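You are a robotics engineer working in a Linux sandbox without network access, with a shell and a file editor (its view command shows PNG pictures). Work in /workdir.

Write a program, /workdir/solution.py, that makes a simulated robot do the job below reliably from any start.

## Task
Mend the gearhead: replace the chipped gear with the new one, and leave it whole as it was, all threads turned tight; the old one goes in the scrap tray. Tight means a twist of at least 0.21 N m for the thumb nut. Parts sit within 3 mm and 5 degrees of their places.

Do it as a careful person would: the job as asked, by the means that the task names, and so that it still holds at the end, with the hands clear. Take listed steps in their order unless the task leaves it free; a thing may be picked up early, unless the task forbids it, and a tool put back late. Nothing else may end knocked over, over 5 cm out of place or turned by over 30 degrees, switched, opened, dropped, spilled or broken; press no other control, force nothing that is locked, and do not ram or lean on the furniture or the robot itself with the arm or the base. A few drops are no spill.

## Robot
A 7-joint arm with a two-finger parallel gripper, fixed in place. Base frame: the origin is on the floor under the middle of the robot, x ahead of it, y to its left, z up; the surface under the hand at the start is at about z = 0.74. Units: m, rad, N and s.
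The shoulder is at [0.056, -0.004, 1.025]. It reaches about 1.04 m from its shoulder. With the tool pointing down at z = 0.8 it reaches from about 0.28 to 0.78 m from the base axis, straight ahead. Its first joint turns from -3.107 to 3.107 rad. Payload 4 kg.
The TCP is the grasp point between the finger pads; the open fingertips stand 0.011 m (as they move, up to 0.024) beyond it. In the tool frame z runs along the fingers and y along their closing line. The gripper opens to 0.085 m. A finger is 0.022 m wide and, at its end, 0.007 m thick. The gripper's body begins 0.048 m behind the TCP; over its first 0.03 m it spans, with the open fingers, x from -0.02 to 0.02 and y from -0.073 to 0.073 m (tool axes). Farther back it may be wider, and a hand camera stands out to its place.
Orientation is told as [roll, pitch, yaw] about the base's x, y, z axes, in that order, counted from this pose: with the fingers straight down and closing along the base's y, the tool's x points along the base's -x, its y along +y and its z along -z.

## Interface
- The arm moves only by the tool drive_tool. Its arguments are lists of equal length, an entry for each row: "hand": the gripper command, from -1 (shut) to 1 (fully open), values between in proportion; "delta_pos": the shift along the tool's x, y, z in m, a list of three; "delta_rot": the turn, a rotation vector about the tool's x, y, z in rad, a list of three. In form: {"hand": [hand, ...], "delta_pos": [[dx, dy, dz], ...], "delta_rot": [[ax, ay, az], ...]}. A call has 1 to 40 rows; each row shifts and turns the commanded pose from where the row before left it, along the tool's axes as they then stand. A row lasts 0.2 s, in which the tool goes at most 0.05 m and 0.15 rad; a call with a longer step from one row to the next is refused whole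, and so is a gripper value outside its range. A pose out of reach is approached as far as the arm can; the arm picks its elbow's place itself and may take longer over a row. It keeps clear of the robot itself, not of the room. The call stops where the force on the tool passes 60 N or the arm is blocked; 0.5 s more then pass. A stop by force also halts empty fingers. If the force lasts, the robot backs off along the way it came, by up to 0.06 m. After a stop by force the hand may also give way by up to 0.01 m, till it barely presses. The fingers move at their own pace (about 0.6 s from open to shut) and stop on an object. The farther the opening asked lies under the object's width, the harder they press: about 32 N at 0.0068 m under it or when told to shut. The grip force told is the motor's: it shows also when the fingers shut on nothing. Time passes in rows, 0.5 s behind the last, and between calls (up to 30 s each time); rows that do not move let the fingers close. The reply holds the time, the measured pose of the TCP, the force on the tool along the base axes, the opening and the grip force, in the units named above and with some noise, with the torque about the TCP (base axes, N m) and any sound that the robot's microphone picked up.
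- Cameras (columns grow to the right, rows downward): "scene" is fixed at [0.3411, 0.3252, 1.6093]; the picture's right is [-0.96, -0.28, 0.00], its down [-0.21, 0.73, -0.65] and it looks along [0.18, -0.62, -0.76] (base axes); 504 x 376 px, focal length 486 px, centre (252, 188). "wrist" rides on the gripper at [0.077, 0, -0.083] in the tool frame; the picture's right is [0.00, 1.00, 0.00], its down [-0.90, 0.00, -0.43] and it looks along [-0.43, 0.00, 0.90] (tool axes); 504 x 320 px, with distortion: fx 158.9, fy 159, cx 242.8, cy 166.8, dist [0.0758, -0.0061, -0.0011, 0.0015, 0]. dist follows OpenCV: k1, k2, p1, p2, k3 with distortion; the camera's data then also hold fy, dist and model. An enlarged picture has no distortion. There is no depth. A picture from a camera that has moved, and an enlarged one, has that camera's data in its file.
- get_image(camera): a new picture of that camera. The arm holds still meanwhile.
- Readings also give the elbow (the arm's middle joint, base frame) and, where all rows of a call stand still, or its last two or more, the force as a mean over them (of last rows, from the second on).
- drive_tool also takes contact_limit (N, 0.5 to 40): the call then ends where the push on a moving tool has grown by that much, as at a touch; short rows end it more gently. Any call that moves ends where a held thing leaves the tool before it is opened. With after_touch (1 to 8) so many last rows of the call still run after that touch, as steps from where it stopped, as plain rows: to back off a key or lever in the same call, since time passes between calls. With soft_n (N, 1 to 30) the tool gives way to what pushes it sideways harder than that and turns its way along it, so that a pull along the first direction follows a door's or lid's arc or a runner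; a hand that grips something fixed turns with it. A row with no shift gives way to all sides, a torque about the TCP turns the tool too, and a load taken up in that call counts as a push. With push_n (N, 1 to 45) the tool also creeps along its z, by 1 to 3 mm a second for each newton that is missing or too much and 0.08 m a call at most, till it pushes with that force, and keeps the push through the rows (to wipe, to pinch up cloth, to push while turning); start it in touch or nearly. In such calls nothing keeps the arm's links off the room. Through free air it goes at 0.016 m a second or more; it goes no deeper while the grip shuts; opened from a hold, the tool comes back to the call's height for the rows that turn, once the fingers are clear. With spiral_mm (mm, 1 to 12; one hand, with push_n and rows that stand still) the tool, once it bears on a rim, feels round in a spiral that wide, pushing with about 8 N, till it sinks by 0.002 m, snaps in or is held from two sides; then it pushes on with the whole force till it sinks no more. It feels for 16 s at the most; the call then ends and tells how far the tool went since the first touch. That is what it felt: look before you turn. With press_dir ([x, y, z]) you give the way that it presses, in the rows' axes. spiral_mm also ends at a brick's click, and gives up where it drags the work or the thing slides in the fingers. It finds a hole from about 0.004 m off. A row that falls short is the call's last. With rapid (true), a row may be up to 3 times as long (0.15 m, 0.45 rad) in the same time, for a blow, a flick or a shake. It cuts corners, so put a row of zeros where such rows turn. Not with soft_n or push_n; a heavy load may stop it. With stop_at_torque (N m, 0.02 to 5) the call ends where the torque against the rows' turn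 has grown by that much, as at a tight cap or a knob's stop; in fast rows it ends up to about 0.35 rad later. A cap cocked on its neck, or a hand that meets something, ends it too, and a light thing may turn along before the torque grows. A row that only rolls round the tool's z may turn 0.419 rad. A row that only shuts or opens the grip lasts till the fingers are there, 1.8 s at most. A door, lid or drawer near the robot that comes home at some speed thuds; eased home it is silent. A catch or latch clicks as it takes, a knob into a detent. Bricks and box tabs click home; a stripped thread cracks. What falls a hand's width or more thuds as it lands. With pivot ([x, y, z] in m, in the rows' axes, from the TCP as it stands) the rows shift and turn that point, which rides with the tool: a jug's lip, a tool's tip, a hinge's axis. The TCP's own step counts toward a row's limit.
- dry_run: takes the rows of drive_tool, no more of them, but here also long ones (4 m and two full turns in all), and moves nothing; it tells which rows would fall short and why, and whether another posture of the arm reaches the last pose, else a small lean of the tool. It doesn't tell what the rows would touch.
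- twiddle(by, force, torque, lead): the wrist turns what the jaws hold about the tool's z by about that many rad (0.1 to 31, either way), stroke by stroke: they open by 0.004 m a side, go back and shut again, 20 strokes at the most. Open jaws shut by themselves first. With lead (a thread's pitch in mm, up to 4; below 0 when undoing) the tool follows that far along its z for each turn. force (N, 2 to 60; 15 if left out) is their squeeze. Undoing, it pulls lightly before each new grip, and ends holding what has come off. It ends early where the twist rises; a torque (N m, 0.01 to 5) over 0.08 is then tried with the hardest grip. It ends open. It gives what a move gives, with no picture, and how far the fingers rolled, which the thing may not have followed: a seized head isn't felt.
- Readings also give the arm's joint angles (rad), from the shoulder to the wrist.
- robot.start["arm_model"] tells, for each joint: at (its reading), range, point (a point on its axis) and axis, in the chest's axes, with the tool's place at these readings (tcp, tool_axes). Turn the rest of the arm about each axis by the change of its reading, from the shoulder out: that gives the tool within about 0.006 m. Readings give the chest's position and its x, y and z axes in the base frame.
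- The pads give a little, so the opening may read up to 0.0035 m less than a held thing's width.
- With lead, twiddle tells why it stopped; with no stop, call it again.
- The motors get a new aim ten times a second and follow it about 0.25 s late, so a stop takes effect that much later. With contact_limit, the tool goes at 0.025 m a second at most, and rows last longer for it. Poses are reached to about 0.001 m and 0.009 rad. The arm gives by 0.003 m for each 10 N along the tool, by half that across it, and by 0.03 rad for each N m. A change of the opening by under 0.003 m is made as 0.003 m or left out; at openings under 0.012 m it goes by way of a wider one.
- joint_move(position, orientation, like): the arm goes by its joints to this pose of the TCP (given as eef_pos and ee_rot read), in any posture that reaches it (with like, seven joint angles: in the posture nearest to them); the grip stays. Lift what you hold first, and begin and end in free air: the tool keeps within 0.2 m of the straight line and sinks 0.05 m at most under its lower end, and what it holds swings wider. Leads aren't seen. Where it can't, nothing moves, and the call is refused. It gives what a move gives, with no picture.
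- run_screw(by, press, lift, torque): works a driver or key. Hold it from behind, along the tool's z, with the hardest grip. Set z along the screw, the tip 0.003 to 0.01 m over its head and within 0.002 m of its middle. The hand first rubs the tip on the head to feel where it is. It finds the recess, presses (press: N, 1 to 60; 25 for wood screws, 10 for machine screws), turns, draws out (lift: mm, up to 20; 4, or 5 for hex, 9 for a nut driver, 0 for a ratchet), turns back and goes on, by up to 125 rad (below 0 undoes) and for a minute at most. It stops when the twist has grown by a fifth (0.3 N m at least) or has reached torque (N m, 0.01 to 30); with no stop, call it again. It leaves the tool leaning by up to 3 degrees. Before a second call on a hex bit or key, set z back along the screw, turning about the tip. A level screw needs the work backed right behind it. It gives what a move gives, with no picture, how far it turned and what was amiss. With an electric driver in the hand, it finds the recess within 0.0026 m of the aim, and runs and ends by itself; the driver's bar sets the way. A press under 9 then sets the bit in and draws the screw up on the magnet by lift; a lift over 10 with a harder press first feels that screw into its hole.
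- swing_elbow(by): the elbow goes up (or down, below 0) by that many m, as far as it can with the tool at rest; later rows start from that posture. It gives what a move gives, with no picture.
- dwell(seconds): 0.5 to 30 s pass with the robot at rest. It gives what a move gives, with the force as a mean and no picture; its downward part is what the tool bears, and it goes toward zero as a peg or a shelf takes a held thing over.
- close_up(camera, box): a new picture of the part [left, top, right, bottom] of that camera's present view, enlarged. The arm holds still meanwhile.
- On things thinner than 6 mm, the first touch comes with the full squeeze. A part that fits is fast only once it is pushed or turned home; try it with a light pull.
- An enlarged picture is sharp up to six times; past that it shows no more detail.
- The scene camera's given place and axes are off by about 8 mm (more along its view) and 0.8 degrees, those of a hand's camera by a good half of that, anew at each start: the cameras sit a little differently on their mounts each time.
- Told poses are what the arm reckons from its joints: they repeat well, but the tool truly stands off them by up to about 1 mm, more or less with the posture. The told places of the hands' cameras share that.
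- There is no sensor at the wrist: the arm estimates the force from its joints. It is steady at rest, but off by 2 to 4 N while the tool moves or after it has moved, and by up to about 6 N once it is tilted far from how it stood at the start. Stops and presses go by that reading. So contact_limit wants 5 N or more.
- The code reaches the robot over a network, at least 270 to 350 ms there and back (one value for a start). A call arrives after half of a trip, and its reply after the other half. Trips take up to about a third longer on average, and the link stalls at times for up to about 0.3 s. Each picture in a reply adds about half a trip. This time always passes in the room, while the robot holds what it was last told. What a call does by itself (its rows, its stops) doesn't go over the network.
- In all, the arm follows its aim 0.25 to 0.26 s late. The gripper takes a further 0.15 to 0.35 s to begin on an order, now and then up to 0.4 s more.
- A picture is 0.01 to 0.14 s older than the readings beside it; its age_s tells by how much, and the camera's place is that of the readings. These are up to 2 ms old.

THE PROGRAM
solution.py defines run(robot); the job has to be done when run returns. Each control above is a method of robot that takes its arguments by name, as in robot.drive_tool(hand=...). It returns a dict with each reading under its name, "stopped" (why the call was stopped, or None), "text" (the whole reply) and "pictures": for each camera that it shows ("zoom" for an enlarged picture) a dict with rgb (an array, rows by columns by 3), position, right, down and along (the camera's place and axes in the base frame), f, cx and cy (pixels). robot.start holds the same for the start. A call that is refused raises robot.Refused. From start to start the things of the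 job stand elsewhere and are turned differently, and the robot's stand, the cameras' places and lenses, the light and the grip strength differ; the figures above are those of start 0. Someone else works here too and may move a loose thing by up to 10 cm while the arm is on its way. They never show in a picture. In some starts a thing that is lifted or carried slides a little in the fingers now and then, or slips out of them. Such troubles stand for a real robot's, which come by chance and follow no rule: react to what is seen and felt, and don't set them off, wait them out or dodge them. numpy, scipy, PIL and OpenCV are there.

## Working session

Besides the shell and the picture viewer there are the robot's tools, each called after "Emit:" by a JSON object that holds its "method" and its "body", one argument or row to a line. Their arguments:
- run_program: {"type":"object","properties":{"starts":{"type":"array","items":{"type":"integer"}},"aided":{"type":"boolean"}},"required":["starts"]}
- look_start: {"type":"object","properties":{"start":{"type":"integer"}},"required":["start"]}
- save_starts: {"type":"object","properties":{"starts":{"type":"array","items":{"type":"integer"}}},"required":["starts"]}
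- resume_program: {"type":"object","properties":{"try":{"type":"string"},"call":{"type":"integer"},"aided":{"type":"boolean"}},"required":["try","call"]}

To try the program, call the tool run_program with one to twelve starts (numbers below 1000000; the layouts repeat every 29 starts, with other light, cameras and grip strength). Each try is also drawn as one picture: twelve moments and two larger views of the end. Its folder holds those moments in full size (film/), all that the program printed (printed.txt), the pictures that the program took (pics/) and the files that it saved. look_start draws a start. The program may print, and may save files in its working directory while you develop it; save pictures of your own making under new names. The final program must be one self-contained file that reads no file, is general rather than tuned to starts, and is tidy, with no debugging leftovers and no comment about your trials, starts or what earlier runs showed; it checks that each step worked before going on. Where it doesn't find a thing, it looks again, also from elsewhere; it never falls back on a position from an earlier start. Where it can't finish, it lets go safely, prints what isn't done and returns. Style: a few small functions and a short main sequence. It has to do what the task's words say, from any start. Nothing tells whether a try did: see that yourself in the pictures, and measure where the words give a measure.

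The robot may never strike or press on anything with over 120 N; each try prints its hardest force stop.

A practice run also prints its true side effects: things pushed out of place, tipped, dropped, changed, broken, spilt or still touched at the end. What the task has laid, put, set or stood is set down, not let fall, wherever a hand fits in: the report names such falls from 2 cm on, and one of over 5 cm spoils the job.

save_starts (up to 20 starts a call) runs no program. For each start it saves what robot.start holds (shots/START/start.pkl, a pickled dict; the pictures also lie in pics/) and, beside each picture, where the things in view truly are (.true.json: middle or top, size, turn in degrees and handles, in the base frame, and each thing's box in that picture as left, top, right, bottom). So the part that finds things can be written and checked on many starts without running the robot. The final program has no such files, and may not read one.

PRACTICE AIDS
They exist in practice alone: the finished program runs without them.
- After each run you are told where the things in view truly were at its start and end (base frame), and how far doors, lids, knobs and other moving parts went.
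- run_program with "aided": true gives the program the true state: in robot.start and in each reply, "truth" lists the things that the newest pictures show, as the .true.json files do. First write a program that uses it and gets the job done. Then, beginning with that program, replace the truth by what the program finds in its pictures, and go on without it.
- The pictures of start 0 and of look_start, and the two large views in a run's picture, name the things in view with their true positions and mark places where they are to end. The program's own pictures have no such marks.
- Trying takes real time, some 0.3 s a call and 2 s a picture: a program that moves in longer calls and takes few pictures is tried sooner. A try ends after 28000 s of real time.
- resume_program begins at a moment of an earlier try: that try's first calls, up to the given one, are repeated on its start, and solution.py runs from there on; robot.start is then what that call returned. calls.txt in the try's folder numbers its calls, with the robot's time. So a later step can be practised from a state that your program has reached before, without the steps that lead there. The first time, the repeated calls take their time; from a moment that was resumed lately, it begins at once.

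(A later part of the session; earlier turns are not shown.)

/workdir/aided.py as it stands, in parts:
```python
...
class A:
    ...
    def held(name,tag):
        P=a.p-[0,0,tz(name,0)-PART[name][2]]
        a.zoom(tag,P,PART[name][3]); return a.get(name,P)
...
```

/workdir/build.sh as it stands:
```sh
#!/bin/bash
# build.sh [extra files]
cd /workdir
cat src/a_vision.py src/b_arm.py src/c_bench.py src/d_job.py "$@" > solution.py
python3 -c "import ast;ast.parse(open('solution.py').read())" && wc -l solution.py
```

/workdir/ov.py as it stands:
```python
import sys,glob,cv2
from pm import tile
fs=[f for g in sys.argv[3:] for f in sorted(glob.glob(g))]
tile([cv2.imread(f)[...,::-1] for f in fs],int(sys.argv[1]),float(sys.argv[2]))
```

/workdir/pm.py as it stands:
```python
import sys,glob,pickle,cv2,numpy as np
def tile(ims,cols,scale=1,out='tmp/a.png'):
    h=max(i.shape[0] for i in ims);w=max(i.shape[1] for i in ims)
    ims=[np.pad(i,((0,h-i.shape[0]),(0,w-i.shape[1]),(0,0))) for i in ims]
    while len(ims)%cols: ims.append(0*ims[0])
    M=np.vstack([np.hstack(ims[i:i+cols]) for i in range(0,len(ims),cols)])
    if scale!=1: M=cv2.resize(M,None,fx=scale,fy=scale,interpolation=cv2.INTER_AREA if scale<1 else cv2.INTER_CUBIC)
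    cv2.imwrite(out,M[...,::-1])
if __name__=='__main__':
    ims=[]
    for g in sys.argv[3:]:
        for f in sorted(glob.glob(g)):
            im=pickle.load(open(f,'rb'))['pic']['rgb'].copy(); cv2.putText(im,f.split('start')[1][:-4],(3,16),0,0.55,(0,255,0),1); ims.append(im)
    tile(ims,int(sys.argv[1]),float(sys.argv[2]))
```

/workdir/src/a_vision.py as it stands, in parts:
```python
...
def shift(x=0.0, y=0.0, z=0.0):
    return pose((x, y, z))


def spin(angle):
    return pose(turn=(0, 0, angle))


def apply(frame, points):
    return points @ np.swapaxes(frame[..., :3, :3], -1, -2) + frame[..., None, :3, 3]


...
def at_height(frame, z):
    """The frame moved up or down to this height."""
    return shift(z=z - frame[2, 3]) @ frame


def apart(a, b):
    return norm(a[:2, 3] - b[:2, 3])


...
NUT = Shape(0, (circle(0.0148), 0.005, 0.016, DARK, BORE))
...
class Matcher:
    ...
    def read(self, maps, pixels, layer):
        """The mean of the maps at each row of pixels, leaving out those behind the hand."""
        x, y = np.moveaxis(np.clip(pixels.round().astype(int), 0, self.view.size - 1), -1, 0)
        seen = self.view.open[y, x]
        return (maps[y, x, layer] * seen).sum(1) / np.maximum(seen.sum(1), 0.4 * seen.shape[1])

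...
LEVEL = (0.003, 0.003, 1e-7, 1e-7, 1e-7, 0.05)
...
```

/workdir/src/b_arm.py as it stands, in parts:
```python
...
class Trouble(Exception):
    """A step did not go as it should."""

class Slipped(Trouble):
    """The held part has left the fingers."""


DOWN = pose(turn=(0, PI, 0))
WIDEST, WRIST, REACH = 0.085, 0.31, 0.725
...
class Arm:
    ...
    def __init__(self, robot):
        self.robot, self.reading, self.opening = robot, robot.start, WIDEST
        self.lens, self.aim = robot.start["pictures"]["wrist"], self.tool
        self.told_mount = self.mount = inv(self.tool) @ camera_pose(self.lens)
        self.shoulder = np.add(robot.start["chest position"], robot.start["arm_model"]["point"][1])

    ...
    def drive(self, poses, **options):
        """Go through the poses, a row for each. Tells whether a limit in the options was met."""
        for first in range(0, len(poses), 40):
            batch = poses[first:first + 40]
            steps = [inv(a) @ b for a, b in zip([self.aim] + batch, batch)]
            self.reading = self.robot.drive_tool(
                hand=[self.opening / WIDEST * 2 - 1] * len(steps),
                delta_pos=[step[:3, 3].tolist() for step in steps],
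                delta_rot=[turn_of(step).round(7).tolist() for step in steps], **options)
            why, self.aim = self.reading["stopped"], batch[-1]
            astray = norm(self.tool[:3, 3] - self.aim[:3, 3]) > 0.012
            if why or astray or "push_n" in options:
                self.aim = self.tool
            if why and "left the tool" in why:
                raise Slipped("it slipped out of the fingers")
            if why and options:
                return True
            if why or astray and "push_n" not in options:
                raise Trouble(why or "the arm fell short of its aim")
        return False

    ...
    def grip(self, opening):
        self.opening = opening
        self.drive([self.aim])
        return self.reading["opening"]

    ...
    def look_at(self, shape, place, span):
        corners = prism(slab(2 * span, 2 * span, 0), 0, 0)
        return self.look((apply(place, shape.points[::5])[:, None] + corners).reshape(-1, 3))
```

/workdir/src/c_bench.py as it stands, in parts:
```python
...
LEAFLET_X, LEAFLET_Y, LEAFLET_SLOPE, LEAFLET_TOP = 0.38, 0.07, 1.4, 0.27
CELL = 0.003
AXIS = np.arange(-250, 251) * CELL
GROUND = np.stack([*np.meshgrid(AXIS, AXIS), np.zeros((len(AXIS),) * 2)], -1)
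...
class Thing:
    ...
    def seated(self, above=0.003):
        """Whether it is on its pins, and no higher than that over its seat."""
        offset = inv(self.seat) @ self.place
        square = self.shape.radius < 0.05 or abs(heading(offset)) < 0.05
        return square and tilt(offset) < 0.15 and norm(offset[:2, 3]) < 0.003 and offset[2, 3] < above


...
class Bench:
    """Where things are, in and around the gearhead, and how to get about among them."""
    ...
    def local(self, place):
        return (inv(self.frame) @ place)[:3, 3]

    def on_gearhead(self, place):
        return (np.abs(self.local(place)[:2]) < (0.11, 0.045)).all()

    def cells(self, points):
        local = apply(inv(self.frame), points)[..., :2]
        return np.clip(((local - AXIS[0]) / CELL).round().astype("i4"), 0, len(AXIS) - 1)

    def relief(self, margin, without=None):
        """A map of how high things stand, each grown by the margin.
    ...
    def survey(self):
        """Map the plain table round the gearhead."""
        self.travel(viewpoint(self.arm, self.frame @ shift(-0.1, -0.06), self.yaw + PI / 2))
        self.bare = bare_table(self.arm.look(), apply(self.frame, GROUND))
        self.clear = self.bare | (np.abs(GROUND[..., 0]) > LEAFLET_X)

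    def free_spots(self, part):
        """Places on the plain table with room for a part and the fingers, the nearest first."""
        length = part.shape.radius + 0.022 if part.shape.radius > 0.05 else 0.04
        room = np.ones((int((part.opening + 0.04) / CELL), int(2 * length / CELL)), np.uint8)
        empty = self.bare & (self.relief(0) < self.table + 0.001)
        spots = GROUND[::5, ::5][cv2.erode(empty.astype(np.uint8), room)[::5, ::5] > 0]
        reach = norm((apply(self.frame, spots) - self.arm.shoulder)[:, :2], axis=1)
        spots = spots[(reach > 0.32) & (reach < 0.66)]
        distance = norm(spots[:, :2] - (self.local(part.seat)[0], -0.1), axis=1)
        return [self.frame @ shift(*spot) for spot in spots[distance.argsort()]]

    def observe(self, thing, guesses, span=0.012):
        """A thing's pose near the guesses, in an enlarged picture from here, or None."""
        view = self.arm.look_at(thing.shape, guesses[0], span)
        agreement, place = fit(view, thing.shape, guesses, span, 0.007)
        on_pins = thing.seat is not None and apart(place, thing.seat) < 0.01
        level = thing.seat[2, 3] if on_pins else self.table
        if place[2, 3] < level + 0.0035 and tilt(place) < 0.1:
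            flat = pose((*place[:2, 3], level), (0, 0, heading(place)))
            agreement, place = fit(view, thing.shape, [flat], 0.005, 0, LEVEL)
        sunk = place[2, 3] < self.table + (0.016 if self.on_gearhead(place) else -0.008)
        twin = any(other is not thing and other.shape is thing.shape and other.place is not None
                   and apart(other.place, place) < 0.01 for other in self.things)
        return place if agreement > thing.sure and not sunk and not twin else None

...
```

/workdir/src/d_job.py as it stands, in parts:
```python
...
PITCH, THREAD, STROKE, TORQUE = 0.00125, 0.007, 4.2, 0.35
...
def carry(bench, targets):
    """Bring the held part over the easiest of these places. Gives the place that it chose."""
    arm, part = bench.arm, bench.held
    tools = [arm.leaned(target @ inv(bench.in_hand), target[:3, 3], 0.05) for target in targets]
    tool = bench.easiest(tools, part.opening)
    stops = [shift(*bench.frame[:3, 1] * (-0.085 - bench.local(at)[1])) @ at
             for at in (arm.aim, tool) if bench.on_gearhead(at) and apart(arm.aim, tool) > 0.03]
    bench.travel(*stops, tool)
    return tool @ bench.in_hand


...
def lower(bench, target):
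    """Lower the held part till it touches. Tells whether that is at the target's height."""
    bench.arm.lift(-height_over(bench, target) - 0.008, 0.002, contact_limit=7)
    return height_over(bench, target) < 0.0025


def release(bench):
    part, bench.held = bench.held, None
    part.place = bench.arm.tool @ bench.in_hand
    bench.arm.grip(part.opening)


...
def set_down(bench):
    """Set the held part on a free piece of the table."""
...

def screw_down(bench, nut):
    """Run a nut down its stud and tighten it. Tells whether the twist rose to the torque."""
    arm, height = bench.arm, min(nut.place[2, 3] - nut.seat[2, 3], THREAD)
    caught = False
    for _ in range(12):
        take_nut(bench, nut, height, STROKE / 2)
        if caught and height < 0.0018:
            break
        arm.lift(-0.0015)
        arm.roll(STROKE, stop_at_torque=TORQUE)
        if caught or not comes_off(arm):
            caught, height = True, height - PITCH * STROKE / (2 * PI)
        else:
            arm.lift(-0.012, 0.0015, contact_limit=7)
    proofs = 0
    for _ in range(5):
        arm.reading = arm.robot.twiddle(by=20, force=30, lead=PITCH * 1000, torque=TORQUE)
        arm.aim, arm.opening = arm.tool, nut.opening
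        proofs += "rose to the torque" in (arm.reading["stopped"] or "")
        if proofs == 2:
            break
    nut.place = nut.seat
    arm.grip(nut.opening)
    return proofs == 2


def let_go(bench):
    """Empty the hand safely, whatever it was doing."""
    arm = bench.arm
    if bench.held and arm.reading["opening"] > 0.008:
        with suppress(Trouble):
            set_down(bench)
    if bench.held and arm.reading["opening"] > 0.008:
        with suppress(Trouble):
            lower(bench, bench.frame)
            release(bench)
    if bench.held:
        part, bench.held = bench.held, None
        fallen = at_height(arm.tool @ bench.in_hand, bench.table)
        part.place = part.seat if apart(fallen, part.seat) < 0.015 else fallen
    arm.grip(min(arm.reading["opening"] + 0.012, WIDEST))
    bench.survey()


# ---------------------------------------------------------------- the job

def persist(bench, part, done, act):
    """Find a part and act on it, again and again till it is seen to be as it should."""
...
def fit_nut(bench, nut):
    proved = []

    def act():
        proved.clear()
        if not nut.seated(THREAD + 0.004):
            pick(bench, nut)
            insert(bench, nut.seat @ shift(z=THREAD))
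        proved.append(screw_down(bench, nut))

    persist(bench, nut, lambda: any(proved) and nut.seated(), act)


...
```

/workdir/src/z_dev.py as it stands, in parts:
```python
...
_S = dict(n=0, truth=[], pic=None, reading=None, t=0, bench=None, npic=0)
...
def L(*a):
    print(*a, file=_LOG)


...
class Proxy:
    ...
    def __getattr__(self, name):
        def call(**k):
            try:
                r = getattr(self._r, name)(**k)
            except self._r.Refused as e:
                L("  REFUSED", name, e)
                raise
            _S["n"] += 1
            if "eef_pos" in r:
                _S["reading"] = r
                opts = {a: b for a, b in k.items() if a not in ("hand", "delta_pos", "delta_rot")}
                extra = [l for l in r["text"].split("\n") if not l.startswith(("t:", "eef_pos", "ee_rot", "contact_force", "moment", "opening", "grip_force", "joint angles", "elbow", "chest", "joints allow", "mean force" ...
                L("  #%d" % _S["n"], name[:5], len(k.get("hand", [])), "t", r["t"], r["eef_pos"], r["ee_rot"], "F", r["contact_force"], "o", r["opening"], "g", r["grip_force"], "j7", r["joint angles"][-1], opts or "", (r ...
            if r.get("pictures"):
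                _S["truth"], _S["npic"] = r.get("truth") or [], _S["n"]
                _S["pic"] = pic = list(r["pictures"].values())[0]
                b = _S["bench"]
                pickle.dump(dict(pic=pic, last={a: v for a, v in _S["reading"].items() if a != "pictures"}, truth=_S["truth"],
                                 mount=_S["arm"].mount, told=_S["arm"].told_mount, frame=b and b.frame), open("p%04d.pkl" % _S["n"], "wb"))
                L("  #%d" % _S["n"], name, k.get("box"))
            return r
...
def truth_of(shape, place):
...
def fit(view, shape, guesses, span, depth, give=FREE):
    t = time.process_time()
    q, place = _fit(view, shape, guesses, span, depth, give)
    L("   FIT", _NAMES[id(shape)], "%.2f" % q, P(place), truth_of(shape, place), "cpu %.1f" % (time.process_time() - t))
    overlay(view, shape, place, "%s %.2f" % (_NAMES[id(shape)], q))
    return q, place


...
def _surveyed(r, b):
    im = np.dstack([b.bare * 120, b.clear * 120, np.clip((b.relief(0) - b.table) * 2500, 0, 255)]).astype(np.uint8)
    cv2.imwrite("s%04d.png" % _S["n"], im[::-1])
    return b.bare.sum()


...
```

```bash
cd /workdir; python3 - <<'E'
p='src/c_bench.py'; s=open(p).read()
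s=s.replace('''            agreement, place = fit(view, thing.shape, [flat], 0.005, 0, LEVEL)
''','''            level_agreement, place = fit(view, thing.shape, [flat], 0.005, 0, LEVEL)
            agreement = (agreement + level_agreement) / 2
''')
a=s.index('    def free_spots'); b=s.index('    def observe')
s=s[:a]+'''    def free_spots(self, part):
        """Places on the plain table with room for a part and the fingers, the best first.

        A good place is near, and the way from the gearhead to it leads over nothing.
        """
        def grown(mask, length, width):
            return cv2.dilate(mask.astype(np.uint8), np.ones((int(width / CELL), int(length / CELL)))) > 0

        size = np.ptp(part.shape.points, axis=0)
        taken = self.relief(0) > self.table + 0.001
        cramped = grown(taken | ~self.bare, max(size[0] + 0.044, 0.08), part.opening + 0.04)
        spots = GROUND[::5, ::5][~cramped[::5, ::5]]
        reach = norm((apply(self.frame, spots) - self.arm.shoulder)[:, :2], axis=1)
        spots = spots[(reach > 0.32) & (reach < 0.66)]
        exits = np.sign(spots) * (0, EXIT_Y, 0) + (self.local(part.seat)[0], 0, 0)
        ways = np.linspace(exits, spots, 30)
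        x, y = self.cells(apply(self.frame, ways)).T
        over = grown(taken, size[0] + 0.015, size[1] + 0.015)[y, x].mean(1)
        cost = norm(spots - exits, axis=1) * (1 + 6 * over) + 0.08 * (spots[:, 1] > 0)
        return [self.frame @ shift(*spot) for spot in spots[cost.argsort()]]

'''+s[b:]
s=s.replace('''CELL = 0.003
''','''EXIT_Y, CELL = 0.085, 0.003
''')
open(p,'w').write(s)

p='src/d_job.py'; s=open(p).read()
s=s.replace('''    stops = [shift(*bench.frame[:3, 1] * (-0.085 - bench.local(at)[1])) @ at
             for at in (arm.aim, tool) if bench.on_gearhead(at) and apart(arm.aim, tool) > 0.03]
''','''    exit_y = np.copysign(EXIT_Y, bench.local(arm.aim)[1] + bench.local(tool)[1] - 0.02)
    stops = [shift(*bench.frame[:3, 1] * (exit_y - bench.local(at)[1])) @ at
             for at in (arm.aim, tool) if bench.on_gearhead(at) and apart(arm.aim, tool) > 0.03]
''')
a=s.index('def let_go'); b=s.index('# ---------------------------------------------------------------- the job')
s=s[:a]+'''def holding(bench):
    return bench.held and not bench.arm.slipped and abs(bench.arm.reading["opening"] - bench.held.width) < 0.005


def let_go(bench):
    """Empty the hand safely, whatever it was doing."""
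    arm = bench.arm
    if holding(bench):
        with suppress(Trouble):
            set_down(bench)
    if holding(bench):
        with suppress(Trouble):
            lower(bench, bench.frame)
            release(bench)
    opening = arm.reading["opening"]
    if bench.held:
        part, bench.held = bench.held, None
        fallen = at_height(arm.tool @ bench.in_hand, bench.table)
        part.place, opening = part.seat if apart(fallen, part.seat) < 0.015 else fallen, part.width
    arm.grip(min(opening + 0.012, WIDEST))
    arm.slipped = False
    bench.survey()


'''+s[b:]
s=s.replace('''    proofs = 0
    for _ in range(5):
        arm.reading = arm.robot.twiddle(by=20, force=30, lead=PITCH * 1000, torque=TORQUE)
        arm.aim, arm.opening = arm.tool, nut.opening
        proofs += "rose to the torque" in (arm.reading["stopped"] or "")
        if proofs == 2:
            break
    nut.place = nut.seat
    arm.grip(nut.opening)
    return proofs == 2
''','''    for _ in range(6):
        arm.reading = arm.robot.twiddle(by=20, force=30, lead=PITCH * 1000, torque=TORQUE)
        arm.aim, nut.place = arm.tool, nut.seat
        if "rose to the torque" in (arm.reading["stopped"] or "") and arm.reading["fingers rolled"] < 0.1:
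            return arm.grip(nut.opening)
    raise Trouble("it does not come tight")
''')
s=s.replace('''    """Run a nut down its stud and tighten it. Tells whether the twist rose to the torque."""''','''    """Run a nut down its stud, and tighten it till it stands the torque without turning."""''')
s=s.replace('''    proved = []

    def act():
        proved.clear()
''','''    tightened = []

    def act():
        tightened.clear()
''').replace('''        proved.append(screw_down(bench, nut))

    persist(bench, nut, lambda: any(proved) and nut.seated(), act)''','''        screw_down(bench, nut)
        tightened.append(nut)

    persist(bench, nut, lambda: tightened and nut.seated(), act)''')
open(p,'w').write(s)

p='src/b_arm.py'; s=open(p).read()
s=s.replace('''class Slipped(Trouble):
    """The held part has left the fingers."""


''','')
s=s.replace('''                raise Slipped("it slipped out of the fingers")''','''                self.slipped = True
                raise Trouble("it slipped out of the fingers")''')
s=s.replace('''        self.robot, self.reading, self.opening = robot, robot.start, WIDEST
''','''        self.robot, self.reading, self.opening, self.slipped = robot, robot.start, WIDEST, False
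''')
open(p,'w').write(s)

p='src/z_dev.py'; s=open(p).read()
s=s.replace('''    return b.bare.sum()
''','''    for t in _S["truth"]:
        if "centre" in t and t["name"] not in ("leaflet", "dressing wheel", "drive pinion"):
            L("   TRUTH", t["name"], b.local(shift(*t["centre"])), "yaw", t["yaw"], "tilt", t.get("tilt"), t.get("foot_top_z"))
    L("   hand at", b.local(b.arm.tool))
    return b.bare.sum()
''')
open(p,'w').write(s)
E
cat > src/x_stats.py <<'E'


_screw_down, _locate, _let_go = screw_down, Bench.locate, let_go


def _nut_yaw(bench, nut):
    bench.arm.look_at(NUT, nut.seat, 0.01)
    return truth_of(NUT, nut.seat)


def screw_down(bench, nut):
    _screw_down(bench, nut)
    L("SKID before", _nut_yaw(bench, nut))
    bench.arm.grip(0)
    bench.arm.drive([bench.arm.aim @ spin(0.1 * k) for k in range(1, 8)])
    bench.arm.grip(nut.opening)
    L("SKID after", _nut_yaw(bench, nut))


def let_go(bench):
    if bench.held:
        L("LETGO", bench.held.name, "slipped", bench.arm.slipped, "local", bench.local(bench.arm.tool @ bench.in_hand))
    _let_go(bench)


def locate(self, thing):
    try:
        _locate(self, thing)
    except Trouble as e:
        if "not found" in str(e):
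            raise self.arm.robot.Refused(str(e))
        raise


Bench.locate = locate
E
./build.sh src/z_dev.py src/x_stats.py; grep -n "fingers rolled" runs/010_start29/log.txt | head -1 | cut -c1-50
```

```text
1328 solution.py
829:  #392 twidd 0 t 892.0 [0.53, -0.256, 0.8352] 
```

```bash
cd /workdir; python3 - <<'E'
p='src/z_dev.py'; s=open(p).read()
s=s.replace('''            _S["n"] += 1
''','''            _S["n"] += 1
            if name == "twiddle":
                L("   keys", [a for a in r], r.get("fingers rolled"))
                if "fingers rolled" not in r and "fingers rolled: " in r["text"]:
                    r["fingers rolled"] = float(r["text"].split("fingers rolled: ")[1].split()[0])
''')
open(p,'w').write(s)
p='src/x_stats.py'; s=open(p).read()
s=s.replace("raise self.arm.robot.Refused(str(e))","raise RuntimeError(str(e)) from None")
open(p,'w').write(s)
E
./build.sh src/z_dev.py src/x_stats.py
```

```text
1332 solution.py
```

Emit:
{"method": "run_program", "body": {
  "starts": [58,59,60,61,62,64,65,66,67,68,69,71],
  "aided": true
}}

```text
start 58: the program ran to its end; ended at 778 s after 383 calls; force stops 0; side effects: none; picture: runs/011_start58/film.png
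truly, at the start (base frame, m): dressing wheel middle [0.53, -0.215, 0.778], turned -80.0 degrees; new gear middle [0.409, -0.471, 0.751], turned 71.0 degrees; gear cover middle [0.53, -0.18, 0.798], turned -90.0 degrees; guide plate middle [0.53, -0.18, 0.806], turned -90.0 degrees; thumb nut middle [0.53, -0.104, 0.819], turned -90.0 degrees; thumb nut middle [0.53, -0.256, 0.819], turned -90.0 degrees; scrap tray top [0.661, -0.479, 0.744], turned -66.0 degrees; leaflet middle [0.79, -0.102, 0.873], turned -105.0 degrees
truly, at the end (base frame, m): dressing wheel middle [0.53, -0.215, 0.778], turned -80.0 degrees; gear cover middle [0.531, -0.18, 0.798], turned -90.0 degrees; guide plate middle [0.54, -0.18, 0.821], turned -85.0 degrees; thumb nut middle [0.427, -0.104, 0.748], turned 37.0 degrees; thumb nut middle [0.426, -0.239, 0.748], turned 49.0 degrees; chipped gear middle [0.66, -0.478, 0.755], turned -43.0 degrees; scrap tray top [0.661, -0.479, 0.744], turned -66.0 degrees; scrap tray middle [0.661, -0.479, 0.757], turned -66.0 degrees
The chipped gear: it slipped out of the fingers.
The guide plate: it slipped out of the fingers.
Traceback (most recent call last):
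  File "solution.py", line 1293, in run
    _run(Proxy(robot))
    ~~~~^^^^^^^^^^^^^^
  File "solution.py", line 1133, in run
    mend(arm, to_do)
    ~~~~^^^^^^^^^^^^
  File "solution.py", line 1121, in mend
    fit_part(bench, part)
    ~~~~~~~~^^^^^^^^^^^^^
  File "solution.py", line 1229, in g
    r = f(*a, **k)
  File "solution.py", line 1081, in fit_part
    persist(bench, part, part.seated, act)
    ~~~~~~~^^^^^^^^^^^^^^^^^^^^^^^^^^^^^^^
  File "solution.py", line 1024, in persist
    bench.locate(part)
    ~~~~~~~~~~~~^^^^^^
  File "solution.py", line 1328, in locate
    raise RuntimeError(str(e)) from None
RuntimeError: the guide plate was not found

t 773.8 calls 383 cpu 68

start 59: the program ran to its end; ended at 1111 s after 440 calls; force stops 0; side effects: none; picture: runs/011_start59/film.png
truly, at the start (base frame, m): dressing wheel middle [0.258, -0.562, 0.778], turned -125.0 degrees; new gear middle [0.051, -0.537, 0.751], turned 35.0 degrees; gear cover middle [0.283, -0.537, 0.798], turned -135.0 degrees; guide plate middle [0.283, -0.537, 0.806], turned -135.0 degrees; thumb nut middle [0.337, -0.484, 0.819], turned -135.0 degrees; thumb nut middle [0.229, -0.591, 0.819], turned -135.0 degrees; scrap tray top [0.018, -0.758, 0.744], turned -109.0 degrees
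truly, at the end (base frame, m): dressing wheel middle [0.258, -0.562, 0.778], turned -125.0 degrees; gear cover middle [0.283, -0.538, 0.798], turned -135.0 degrees; guide plate middle [0.284, -0.537, 0.806], turned -135.0 degrees; thumb nut middle [0.337, -0.484, 0.819], turned -26.0 degrees; thumb nut middle [0.229, -0.591, 0.819], turned -26.0 degrees; chipped gear middle [0.017, -0.756, 0.755], turned -86.0 degrees; scrap tray top [0.018, -0.758, 0.744], turned -109.0 degrees; leaflet middle [0.426, -0.778, 0.873], turned -131.0 degrees
The right thumb nut: it slipped out of the fingers.
The gearhead is mended.
t 1111.3 calls 440 cpu 40

start 60: the program ran to its end; ended at 1093 s after 445 calls; force stops 0; side effects: none; picture: runs/011_start60/film.png
truly, at the start (base frame, m): dressing wheel middle [0.48, -0.115, 0.778], turned -80.0 degrees; new gear middle [0.488, -0.279, 0.751], turned -16.0 degrees; gear cover middle [0.48, -0.08, 0.798], turned -90.0 degrees; guide plate middle [0.48, -0.08, 0.806], turned -90.0 degrees; thumb nut middle [0.48, -0.004, 0.819], turned -90.0 degrees; thumb nut middle [0.48, -0.156, 0.819], turned -90.0 degrees; scrap tray top [0.331, -0.138, 0.744], turned -143.0 degrees; scrap tray middle [0.331, -0.138, 0.757], turned -143.0 degrees; leaflet middle [0.765, -0.192, 0.873], turned -81.0 degrees
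truly, at the end (base frame, m): dressing wheel middle [0.48, -0.115, 0.778], turned -80.0 degrees; gear cover middle [0.48, -0.08, 0.798], turned -90.0 degrees; guide plate middle [0.48, -0.081, 0.806], turned -90.0 degrees; thumb nut middle [0.48, -0.004, 0.819], turned -16.0 degrees; thumb nut middle [0.48, -0.156, 0.819], turned 4.0 degrees; chipped gear middle [0.33, -0.139, 0.755], turned -98.0 degrees; scrap tray top [0.331, -0.138, 0.744], turned -143.0 degrees; scrap tray middle [0.331, -0.138, 0.757], turned -143.0 degrees; leaflet middle [0.765, -0.192, 0.873], turned -81.0 degrees
The gearhead is mended.
t 1093.2 calls 445 cpu 40

start 61: the program ran to its end; ended at 1121 s after 444 calls; force stops 0; side effects: none; picture: runs/011_start61/film.png
truly, at the start (base frame, m): dressing wheel middle [0.329, -0.562, 0.778], turned -125.0 degrees; new gear middle [0.21, -0.471, 0.751], turned 118.0 degrees; gear cover middle [0.354, -0.537, 0.798], turned -135.0 degrees; guide plate middle [0.354, -0.537, 0.806], turned -135.0 degrees; thumb nut middle [0.407, -0.484, 0.819], turned -135.0 degrees; thumb nut middle [0.3, -0.591, 0.819], turned -135.0 degrees; scrap tray top [0.099, -0.677, 0.744], turned -93.0 degrees
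truly, at the end (base frame, m): dressing wheel middle [0.329, -0.562, 0.778], turned -125.0 degrees; gear cover middle [0.354, -0.538, 0.798], turned -135.0 degrees; guide plate middle [0.354, -0.537, 0.806], turned -135.0 degrees; thumb nut middle [0.407, -0.484, 0.819], turned 115.0 degrees; thumb nut middle [0.3, -0.591, 0.819], turned -144.0 degrees; chipped gear middle [0.098, -0.678, 0.755], turned -138.0 degrees; scrap tray top [0.099, -0.677, 0.744], turned -93.0 degrees; leaflet middle [0.557, -0.686, 0.873], turned -148.0 degrees; scrap tray middle [0.099, -0.677, 0.757], turned -93.0 degrees
The left thumb nut: it slipped out of the fingers.
The guide plate: it slipped out of the fingers.
The gearhead is mended.
t 1120.3 calls 444 cpu 39

start 62: the program ran to its end; ended at 162 s after 103 calls; force stops 0; side effects: none; picture: runs/011_start62/film.png
truly, at the start (base frame, m): dressing wheel middle [0.293, -0.456, 0.778], turned -125.0 degrees; new gear middle [0.203, -0.376, 0.751], turned -140.0 degrees; gear cover middle [0.318, -0.431, 0.798], turned -135.0 degrees; guide plate middle [0.318, -0.431, 0.806], turned -135.0 degrees; thumb nut middle [0.372, -0.378, 0.819], turned -135.0 degrees; thumb nut middle [0.264, -0.485, 0.819], turned -135.0 degrees; scrap tray top [0.143, -0.636, 0.744], turned 170.0 degrees
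truly, at the end (base frame, m): new gear middle [0.203, -0.376, 0.751], turned -140.0 degrees; gear cover middle [0.318, -0.431, 0.798], turned -135.0 degrees; guide plate middle [0.318, -0.431, 0.806], turned -135.0 degrees; thumb nut middle [0.372, -0.378, 0.819], turned -135.0 degrees; thumb nut middle [0.264, -0.485, 0.819], turned -135.0 degrees
Traceback (most recent call last):
  File "solution.py", line 1293, in run
    _run(Proxy(robot))
    ~~~~^^^^^^^^^^^^^^
  File "solution.py", line 1133, in run
    mend(arm, to_do)
    ~~~~^^^^^^^^^^^^
  File "solution.py", line 1112, in mend
    bench.locate(new)
    ~~~~~~~~~~~~^^^^^
  File "solution.py", line 1328, in locate
    raise RuntimeError(str(e)) from None
RuntimeError: the new gear was not found

t 161.8 calls 103 cpu 41

start 64: the program ran to its end; ended at 1250 s after 557 calls; force stops 0; side effects: none; picture: runs/011_start64/film.png
truly, at the start (base frame, m): dressing wheel middle [0.53, -0.215, 0.778], turned -80.0 degrees; new gear middle [0.408, -0.45, 0.751], turned 179.0 degrees; gear cover middle [0.53, -0.18, 0.798], turned -90.0 degrees; guide plate middle [0.53, -0.18, 0.806], turned -90.0 degrees; thumb nut middle [0.53, -0.104, 0.819], turned -90.0 degrees; thumb nut middle [0.53, -0.256, 0.819], turned -90.0 degrees; scrap tray top [0.574, -0.391, 0.744], turned 87.0 degrees
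truly, at the end (base frame, m): dressing wheel middle [0.53, -0.215, 0.778], turned -80.0 degrees; gear cover middle [0.53, -0.18, 0.798], turned -90.0 degrees; guide plate middle [0.531, -0.181, 0.806], turned -90.0 degrees; thumb nut middle [0.53, -0.104, 0.819], turned -126.0 degrees; thumb nut middle [0.53, -0.256, 0.819], turned 19.0 degrees; chipped gear middle [0.573, -0.391, 0.755], turned -93.0 degrees; scrap tray top [0.574, -0.391, 0.744], turned 87.0 degrees; leaflet middle [0.778, -0.086, 0.873], turned -96.0 degrees; scrap tray middle [0.574, -0.391, 0.757], turned 87.0 degrees
The guide plate: it slipped out of the fingers.
The gearhead is mended.
t 1250.2 calls 557 cpu 92

start 65: the program ran to its end; ended at 1080 s after 461 calls; force stops 0; side effects: none; picture: runs/011_start65/film.png
truly, at the start (base frame, m): dressing wheel middle [0.293, -0.527, 0.778], turned -125.0 degrees; new gear middle [0.192, -0.396, 0.751], turned 143.0 degrees; gear cover middle [0.318, -0.502, 0.798], turned -135.0 degrees; guide plate middle [0.318, -0.502, 0.806], turned -135.0 degrees; thumb nut middle [0.372, -0.448, 0.819], turned -135.0 degrees; thumb nut middle [0.264, -0.556, 0.819], turned -135.0 degrees; scrap tray top [0.131, -0.666, 0.744], turned 21.0 degrees
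truly, at the end (base frame, m): dressing wheel middle [0.293, -0.527, 0.778], turned -125.0 degrees; gear cover middle [0.319, -0.502, 0.798], turned -135.0 degrees; guide plate middle [0.318, -0.502, 0.806], turned -135.0 degrees; thumb nut middle [0.372, -0.448, 0.819], turned -170.0 degrees; thumb nut middle [0.264, -0.556, 0.819], turned -19.0 degrees; chipped gear middle [0.13, -0.666, 0.755], turned -137.0 degrees; scrap tray top [0.131, -0.667, 0.744], turned 21.0 degrees; leaflet middle [0.475, -0.679, 0.873], turned -146.0 degrees; scrap tray middle [0.131, -0.667, 0.757], turned 21.0 degrees
The gearhead is mended.
t 1080.0 calls 461 cpu 45

start 66: the program ran to its end; ended at 1066 s after 426 calls; force stops 0; side effects: none; picture: runs/011_start66/film.png
truly, at the start (base frame, m): dressing wheel middle [0.258, -0.562, 0.778], turned -125.0 degrees; new gear middle [0.113, -0.466, 0.751], turned 171.0 degrees; gear cover middle [0.283, -0.537, 0.798], turned -135.0 degrees; guide plate middle [0.283, -0.537, 0.806], turned -135.0 degrees; thumb nut middle [0.337, -0.484, 0.819], turned -135.0 degrees; thumb nut middle [0.229, -0.591, 0.819], turned -135.0 degrees; scrap tray top [0.127, -0.706, 0.744], turned -152.0 degrees; scrap tray middle [0.127, -0.706, 0.757], turned -152.0 degrees
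truly, at the end (base frame, m): dressing wheel middle [0.258, -0.562, 0.778], turned -125.0 degrees; gear cover middle [0.283, -0.538, 0.798], turned -135.0 degrees; guide plate middle [0.283, -0.538, 0.806], turned -135.0 degrees; thumb nut middle [0.337, -0.484, 0.819], turned -25.0 degrees; thumb nut middle [0.229, -0.591, 0.819], turned -13.0 degrees; chipped gear middle [0.126, -0.706, 0.755], turned -129.0 degrees; scrap tray top [0.127, -0.706, 0.744], turned -152.0 degrees; leaflet middle [0.534, -0.702, 0.873], turned -144.0 degrees; scrap tray middle [0.127, -0.706, 0.757], turned -152.0 degrees
The gearhead is mended.
t 1065.4 calls 426 cpu 35

start 67: the program ran to its end; ended at 1094 s after 449 calls; force stops 0; side effects: none; picture: runs/011_start67/film.png
truly, at the start (base frame, m): dressing wheel middle [0.329, -0.562, 0.778], turned -125.0 degrees; new gear middle [0.07, -0.611, 0.751], turned 124.0 degrees; gear cover middle [0.354, -0.537, 0.798], turned -135.0 degrees; guide plate middle [0.354, -0.537, 0.806], turned -135.0 degrees; thumb nut middle [0.407, -0.484, 0.819], turned -135.0 degrees; thumb nut middle [0.3, -0.591, 0.819], turned -135.0 degrees; scrap tray top [0.102, -0.802, 0.744], turned -131.0 degrees
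truly, at the end (base frame, m): dressing wheel middle [0.329, -0.562, 0.778], turned -125.0 degrees; gear cover middle [0.354, -0.537, 0.798], turned -135.0 degrees; guide plate middle [0.353, -0.538, 0.806], turned -135.0 degrees; thumb nut middle [0.407, -0.484, 0.819], turned -27.0 degrees; thumb nut middle [0.3, -0.591, 0.819], turned -144.0 degrees; chipped gear middle [0.101, -0.8, 0.755], turned -86.0 degrees; scrap tray top [0.102, -0.802, 0.744], turned -131.0 degrees; leaflet middle [0.598, -0.62, 0.873], turned -121.0 degrees
The gear cover: it slipped out of the fingers.
The gearhead is mended.
t 1093.3 calls 449 cpu 38

start 68: the program ran to its end; ended at 1071 s after 448 calls; force stops 0; side effects: none; picture: runs/011_start68/film.png
truly, at the start (base frame, m): new gear middle [0.322, -0.315, 0.751], turned 177.0 degrees; gear cover middle [0.48, -0.13, 0.798], turned -90.0 degrees; guide plate middle [0.48, -0.13, 0.806], turned -90.0 degrees; thumb nut middle [0.48, -0.054, 0.819], turned -90.0 degrees; thumb nut middle [0.48, -0.206, 0.819], turned -90.0 degrees; scrap tray top [0.374, -0.447, 0.744], turned -83.0 degrees; scrap tray middle [0.374, -0.447, 0.757], turned -83.0 degrees
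truly, at the end (base frame, m): dressing wheel middle [0.48, -0.165, 0.778], turned -80.0 degrees; gear cover middle [0.48, -0.13, 0.798], turned -90.0 degrees; guide plate middle [0.48, -0.131, 0.806], turned -90.0 degrees; thumb nut middle [0.48, -0.054, 0.819], turned -161.0 degrees; thumb nut middle [0.48, -0.206, 0.819], turned -113.0 degrees; chipped gear middle [0.373, -0.447, 0.755], turned -83.0 degrees; scrap tray top [0.374, -0.447, 0.744], turned -83.0 degrees; leaflet middle [0.698, -0.048, 0.873], turned -70.0 degrees; scrap tray middle [0.374, -0.447, 0.757], turned -83.0 degrees
The gearhead is mended.
t 1071.3 calls 448 cpu 40

start 69: the program ran to its end; ended at 1076 s after 435 calls; force stops 0; side effects: none; picture: runs/011_start69/film.png
truly, at the start (base frame, m): new gear middle [0.236, -0.668, 0.751], turned 137.0 degrees; gear cover middle [0.354, -0.537, 0.798], turned -135.0 degrees; guide plate middle [0.354, -0.537, 0.806], turned -135.0 degrees; thumb nut middle [0.407, -0.484, 0.819], turned -135.0 degrees; thumb nut middle [0.3, -0.591, 0.819], turned -135.0 degrees; scrap tray top [0.174, -0.795, 0.744], turned -143.0 degrees
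truly, at the end (base frame, m): dressing wheel middle [0.329, -0.562, 0.778], turned -125.0 degrees; gear cover middle [0.354, -0.538, 0.798], turned -135.0 degrees; guide plate middle [0.353, -0.538, 0.806], turned -135.0 degrees; thumb nut middle [0.407, -0.484, 0.819], turned -25.0 degrees; thumb nut middle [0.3, -0.591, 0.819], turned -143.0 degrees; leaflet middle [0.573, -0.639, 0.873], turned -119.0 degrees; scrap tray middle [0.174, -0.795, 0.757], turned -143.0 degrees
The gearhead is mended.
t 1076.2 calls 435 cpu 37

start 71: the program ran to its end; ended at 1059 s after 448 calls; force stops 0; side effects: none; picture: runs/011_start71/film.png
truly, at the start (base frame, m): dressing wheel middle [0.329, -0.491, 0.778], turned -125.0 degrees; new gear middle [0.016, -0.635, 0.751], turned 1.0 degrees; gear cover middle [0.354, -0.467, 0.798], turned -135.0 degrees; guide plate middle [0.354, -0.467, 0.806], turned -135.0 degrees; thumb nut middle [0.407, -0.413, 0.819], turned -135.0 degrees; thumb nut middle [0.3, -0.52, 0.819], turned -135.0 degrees; scrap tray top [0.178, -0.612, 0.744], turned 49.0 degrees; scrap tray middle [0.178, -0.612, 0.757], turned 49.0 degrees; leaflet middle [0.499, -0.622, 0.873], turned -136.0 degrees
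truly, at the end (base frame, m): dressing wheel middle [0.329, -0.491, 0.778], turned -125.0 degrees; gear cover middle [0.354, -0.467, 0.798], turned -135.0 degrees; guide plate middle [0.354, -0.467, 0.806], turned -135.0 degrees; thumb nut middle [0.407, -0.413, 0.819], turned -38.0 degrees; thumb nut middle [0.3, -0.52, 0.819], turned -38.0 degrees; chipped gear middle [0.176, -0.612, 0.755], turned -131.0 degrees; scrap tray top [0.178, -0.612, 0.744], turned 49.0 degrees; leaflet middle [0.499, -0.622, 0.873], turned -136.0 degrees; scrap tray middle [0.178, -0.612, 0.757], turned 49.0 degrees
The gearhead is mended.
t 1058.7 calls 448 cpu 48
```

```bash
cd /workdir; grep -h keys runs/011_start59/log.txt | head -1; for r in runs/011_*; do echo == $r; grep -E "SKID|twidd" $r/log.txt | sed -E 's/.*twidd.*(rolled: [0-9.]+).*/\1/; s/SKID (before|after).*yaw (\S+).*/\1 \2/' | tr '\n' ' '; echo; grep -m1 -o " g 3[0-9.]*" $r/log.txt; done
```

```text
   keys ['stopped', 'text', 't', 'eef_pos', 'ee_rot', 'contact_force', 'mean force', 'moment', 'opening', 'grip_force', 'joint angles', 'elbow', 'chest position', 'chest axes', 'fingers rolled', 'strokes', 'truth', 'pictures'] 13.02
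== runs/011_start58

 g 33.4
== runs/011_start59
rolled: 13.02 rolled: 0.384 rolled: 0.017 before -21.0 after -26.0 rolled: 13.195 rolled: 0.367 rolled: 0.017 before -23.0 after -26.0 
 g 32.8
== runs/011_start60
rolled: 8.604 rolled: 0.017 before 12.0 after 4.0 rolled: 9.355 rolled: 0.017 before -16.0 after -16.0 
 g 36.3
== runs/011_start61
rolled: 13.387 rolled: 0.017 before -144.0 after -144.0 rolled: 8.692 rolled: 0.541 rolled: 0.367 rolled: 0.017 before 116.0 after 115.0 
 g 33.9
== runs/011_start62

== runs/011_start64
rolled: 9.058 rolled: 0.017 before 21.0 after 19.0 rolled: 8.866 rolled: 0.384 rolled: 0.017 before -125.0 after -126.0 
 g 34.3
== runs/011_start65
rolled: 8.517 rolled: 0.384 rolled: 0.017 before -16.0 after -19.0 rolled: 8.692 rolled: 0.489 rolled: 0.017 before -166.0 after -170.0 
 g 33.0
== runs/011_start66
rolled: 12.933 rolled: 0.017 before -9.0 after -13.0 rolled: 13.195 rolled: 0.367 rolled: 0.017 before -20.0 after -25.0 
 g 35.1
== runs/011_start67
rolled: 13.247 rolled: 0.035 before -139.0 after -144.0 rolled: 9.006 rolled: 0.017 before -25.0 after -27.0 
 g 32.8
== runs/011_start68
rolled: 8.657 rolled: 0.017 before -105.0 after -113.0 rolled: 13.09 rolled: 0.035 before -152.0 after -161.0 
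 g 35.5
== runs/011_start69
rolled: 8.535 rolled: 0.017 before -134.0 after -143.0 rolled: 13.038 rolled: 0.017 before -25.0 after -25.0 
 g 31.4
== runs/011_start71
rolled: 13.177 rolled: 0.384 rolled: 0.035 before -34.0 after -38.0 rolled: 13.23 rolled: 0.017 before -35.0 after -38.0 
 g 36.3
```

```bash
cd /workdir; cat > slips.py <<'E'
import sys,glob,re
for r in sorted(f for g in sys.argv[1:] for f in glob.glob(g)):
    L=open(r+'/log.txt').read().split('\n')
    for i,l in enumerate(L):
        if l.startswith('LETGO'):
            name=l[6:l.index(' slipped')]; key=name.replace('left ','').replace('right ','')
            ph=[x for x in L[:i] if re.match('> (set_aside|scrap|fit_part|fit_nut)',x)][-1]
            c=[x for x in L[:i] if x.startswith('> carry')][-1]
            d=[x for x in L[:i] if x.startswith('  #')][-2:]
            print(r[5:],ph[2:].split(' t ')[0],'|',c[2:],'|',l[6+len(name):])
            for x in d: print('      ',re.sub(r'\] \[.*\] F \[.*?\]',']',x)[:150])
            for x in L[i:i+25]:
                if 'TRUTH '+key in x: print('    ',x)
E
python3 slips.py 'runs/011_*'
```

```text
011_start58 scrap chipped gear scrap tray | carry t 464.7 call 214 |  slipped True local [-0.008   0.0013  0.0595]
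         #214 close_up [180, 150, 300, 226]
         #215 drive 5 t 467.9 [0.5317, -0.1722, 0.837] o 0.0 g 23.4 j7 -1.189 {'contact_limit': 20} stopped in row 4: the held thing left the tool; the comma
        TRUTH chipped gear [-0.0065 -0.0024  0.0334] yaw -91.0 tilt 0 [0.762, 0.784]
011_start58 fit_part guide plate | carry t 631.5 call 294 |  slipped True local [ 0.0024 -0.0015  0.0918]
         #299 drive 2 t 642.3 [0.5309, -0.1802, 0.8586] o 0.0421 g 41.4 j7 -0.579   
         #300 drive 21 t 644.6 [0.5293, -0.1824, 0.8554] o 0.0 g 31.5 j7 -0.574 {'contact_limit': 7} stopped in row 6: the held thing left the tool; the comm
        TRUTH guide plate [0.0005 0.0086 0.0814] yaw -85.0 tilt 41 [0.801, 0.84]
011_start59 fit_nut right thumb nut | carry t 657.9 call 299 |  slipped True local [ 0.0748 -0.0928  0.0627]
         #300 drive 3 t 660.6 [0.1428, -0.5044, 0.7927] o 0.0304 g 32.8 j7 -0.827 {'contact_limit': 20}  
         #301 drive 11 t 662.2 [0.163, -0.5257, 0.8294] o 0.0 g 26.4 j7 -0.866  stopped in row 5: the held thing left the tool; the commanded pose is now the
        TRUTH thumb nut [-0.0754 -0.1208  0.0085] yaw 4.0 tilt 0 [0.74, 0.756]
        TRUTH thumb nut [ 0.0745 -0.1109  0.0085] yaw 10.0 tilt 0 [0.74, 0.756]
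011_start61 set_aside left thumb nut | carry t 203.0 call 86 |  slipped True local [-0.0746 -0.1025  0.0441]
         #87 drive 1 t 204.2 [0.4064, -0.4846, 0.8619] o 0.0301 g 43.3 j7 2.126 {'contact_limit': 20}  
         #88 drive 36 t 209.1 [0.3349, -0.4131, 0.8109] o 0.0 g 35.6 j7 0.346  stopped in row 21: the held thing left the tool; the commanded pose is now the
        TRUTH thumb nut [-0.0731 -0.1009  0.0083] yaw 147.0 tilt 0 [0.74, 0.756]
        TRUTH thumb nut [ 0.0753 -0.0002  0.0793] yaw -135.0 tilt 0 [0.811, 0.827]
011_start61 set_aside guide plate | carry t 403.9 call 170 |  slipped True local [-0.224   0.0668  0.0353]
         #171 drive 4 t 407.3 [0.3532, -0.5387, 0.8593] o 0.0418 g 43.3 j7 -1.297 {'contact_limit': 20}  
         #172 drive 23 t 411.9 [0.5588, -0.427, 0.7988] o 0.0081 g 2.9 j7 -1.655  stopped in row 19: the held thing left the tool; the commanded pose is now 
        TRUTH guide plate [-0.1929  0.0693  0.0043] yaw -135.0 tilt 0 [0.74, 0.749]
011_start64 set_aside guide plate | carry t 391.9 call 174 |  slipped True local [-0.2059  0.0891  0.1471]
         #175 drive 4 t 394.9 [0.5282, -0.1811, 0.8591] o 0.042 g 34.4 j7 -1.211 {'contact_limit': 20}  
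         #176 drive 32 t 400.9 [0.6172, 0.0263, 0.9104] o 0.0 g 19.4 j7 0.604  stopped in row 26: the held thing left the tool; the commanded pose is now the
        TRUTH guide plate [-0.1878  0.0874  0.0045] yaw 49.0 tilt 0 [0.74, 0.749]
011_start67 set_aside gear cover | carry t 434.2 call 189 |  slipped True local [-0.      0.0002  0.0949]
         #189 close_up [0, 0, 487, 309]
         #190 drive 7 t 438.5 [0.3535, -0.5375, 0.8609] o 0.0 g 27.3 j7 -1.269 {'contact_limit': 20} stopped in row 7: the held thing left the tool; the comm
        TRUTH gear cover [ 0.0004 -0.0012  0.059 ] yaw -135.0 tilt 0 [0.774, 0.823]
```

```bash
cd /workdir; sed -n '/> fit_part guide plate/,/< survey/p' runs/011_start58/log.txt | cut -c1-230; grep -o " g [0-9.]* " runs/011_start58/log.txt | sort | uniq -c | sort -k3 -n | awk '{printf "%s:%s ",$3,$1}'; python3 ov.py 3 1 runs/011_start58/o029*.png runs/011_start58/o030[0-9].png
```

```text
> fit_part guide plate t 620.8 call 288
> locate guide plate t 620.8 call 288
  #289 drive 8 t 624.0 [0.6205, 0.0609, 0.8303] [0.002, 0.0, 1.573] F [0.3, -0.2, 0.6] o 0.0851 g 0.1 j7 -1.103   
> observe guide plate t 624.0 call 289
  #290 close_up [91, 43, 388, 231]
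   FIT guide plate 0.96 [0.6214 0.0599 0.7410] yaw -90.0 tilt 1.8 | truth [0.62  0.059] foot 0.74 yaw -90.0 tilt 0 err [1.4 0.9] cpu 0.2
   FIT guide plate 0.88 [0.6212 0.0602 0.7396] yaw -90.0 tilt 0.0 | truth [0.62  0.059] foot 0.74 yaw -90.0 tilt 0 err [1.2 1.2] cpu 0.1
< observe [0.6212 0.0602 0.7396] yaw -90.0 tilt 0.0| truth [0.62  0.059] foot 0.74 yaw -90.0 tilt 0 err [1.2 1.2]
> pick guide plate t 624.0 call 290
  #291 drive 2 t 626.1 [0.6206, 0.0598, 0.8161] [0.0, -0.004, 1.571] F [0.7, -0.2, -0.1] o 0.0623 g 0.1 j7 -1.089   
  #292 drive 12 t 629.4 [0.6207, 0.0596, 0.7634] [0.0, -0.004, 1.571] F [0.1, -0.4, 0.4] o 0.0623 g 0.1 j7 -1.056 {'contact_limit': 9}  
  #293 drive 1 t 631.5 [0.6209, 0.0598, 0.7636] [0.0, -0.004, 1.572] F [-0.6, 1.5, 0.9] o 0.0421 g 41.4 j7 -1.058   
> observe guide plate t 631.5 call 293
  #294 close_up [11, 1, 467, 290]
   FIT guide plate 0.95 [0.6217 0.0601 0.7404] yaw -90.0 tilt 0.4 | truth [0.62  0.059] foot 0.74 yaw -90.0 tilt 0 err [1.7 1.1] cpu 0.2
   FIT guide plate 0.83 [0.6218 0.0606 0.7396] yaw -89.9 tilt 0.0 | truth [0.62  0.059] foot 0.74 yaw -90.0 tilt 0 err [1.8 1.6] cpu 0.1
< observe [0.6218 0.0606 0.7396] yaw -89.9 tilt 0.0| truth [0.62  0.059] foot 0.74 yaw -90.0 tilt 0 err [1.8 1.6]
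< pick in hand [0.0007 -0.0009 -0.0240] yaw 180.0 tilt 0.2 at [0.6218 0.0606 0.7396] yaw -89.9 tilt 0.0 | truth [0.62  0.059] foot 0.74 yaw -90.0 tilt 0 err [1.8 1.6]
> insert t 631.5 call 294
> carry t 631.5 call 294
  #295 drive 3 t 634.4 [0.6203, 0.06, 0.7918] [0.0, -0.004, 1.572] F [0.3, -0.5, -0.3] o 0.0421 g 41.6 j7 -1.07 {'contact_limit': 20}  
  #296 drive 21 t 639.4 [0.531, -0.1801, 0.8595] [-0.002, -0.004, 1.572] F [-1.1, 0.2, -1.3] o 0.0421 g 41.6 j7 -0.578   
< carry [0.5313 -0.1794 0.8016] yaw -90.1 tilt 0.0
  #297 drive 2 t 640.6 [0.5309, -0.1802, 0.8585] [0.0, -0.002, 1.572] F [-1.1, -0.4, -1.1] o 0.0421 g 42.0 j7 -0.579   
> check_grip t 640.6 call 297
  #298 close_up [17, 9, 457, 289]
< check_grip in hand [0.0005 -0.0009 -0.0240] yaw 179.8 tilt 0.2 at [0.5318 -0.1797 0.8345] yaw -90.1 tilt 0.1 | truth [ 0.53  -0.181] foot 0.835 yaw -90.0 tilt 0 err [1.8 1.3]
  #299 drive 2 t 642.3 [0.5309, -0.1802, 0.8586] [0.0, -0.002, 1.572] F [-1.1, -0.4, -1.1] o 0.0421 g 41.4 j7 -0.579   
> lower t 642.3 call 299
  #300 drive 21 t 644.6 [0.5293, -0.1824, 0.8554] [0.014, -0.002, 1.583] F [-0.5, -2.3, 8.9] o 0.0 g 31.5 j7 -0.574 {'contact_limit': 7} stopped in row 6: the held thing left the tool; the commanded pose is now the measured one 
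< lower TROUBLE it slipped out of the fingers
< insert TROUBLE it slipped out of the fingers
LETGO guide plate slipped True local [ 0.0024 -0.0015  0.0918]
> let_go t 644.6 call 300
  #301 drive 1 t 646.6 [0.5294, -0.1822, 0.855] [0.007, 0.0, 1.574] F [-1.0, -1.2, 0.4] o 0.0541 g 0.0 j7 -0.578   
> survey t 646.6 call 301
  #302 drive 1 t 647.6 [0.5281, -0.1814, 0.8574] [0.007, 0.0, 1.574] F [-1.1, -0.3, 0.1] o 0.0541 g 0.0 j7 -0.578   
  #303 drive 13 t 651.0 [0.4714, -0.0778, 1.0559] [0.0, 0.003, 3.134] F [-1.2, -0.5, 0.0] o 0.0541 g 0.0 j7 0.41   
  #304 close_up [0, 0, 504, 320]
   TRUTH new gear [-0.0065 -0.0014  0.0334] yaw 67.0 tilt 0 [0.762, 0.784]
   TRUTH gear cover [ 0.0005 -0.0004  0.0584] yaw -90.0 tilt 0 [0.774, 0.823]
   TRUTH guide plate [0.0005 0.0086 0.0814] yaw -85.0 tilt 41 [0.801, 0.84]
   TRUTH thumb nut [-0.0754 -0.1044  0.0084] yaw 37.0 tilt 0 [0.74, 0.756]
   TRUTH thumb nut [ 0.0596 -0.1053  0.0084] yaw 49.0 tilt 0 [0.74, 0.756]
   TRUTH chipped gear [0.2984 0.1289 0.0154] yaw -43.0 tilt 0 [0.744, 0.766]
   hand at [-0.1017 -0.0601  0.3163]
< survey 38684
0.0:78 0.1:77 0.2:7 23.4:1 31.5:1 33.3:1 33.4:1 33.8:1 33.9:1 34.0:1 41.0:1 41.1:1 41.2:3 41.3:4 41.4:9 41.5:3 41.6:8 41.7:19 41.8:9 41.9:12 42.0:7 42.1:6 42.2:8 42.3:2 42.5:2 
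```

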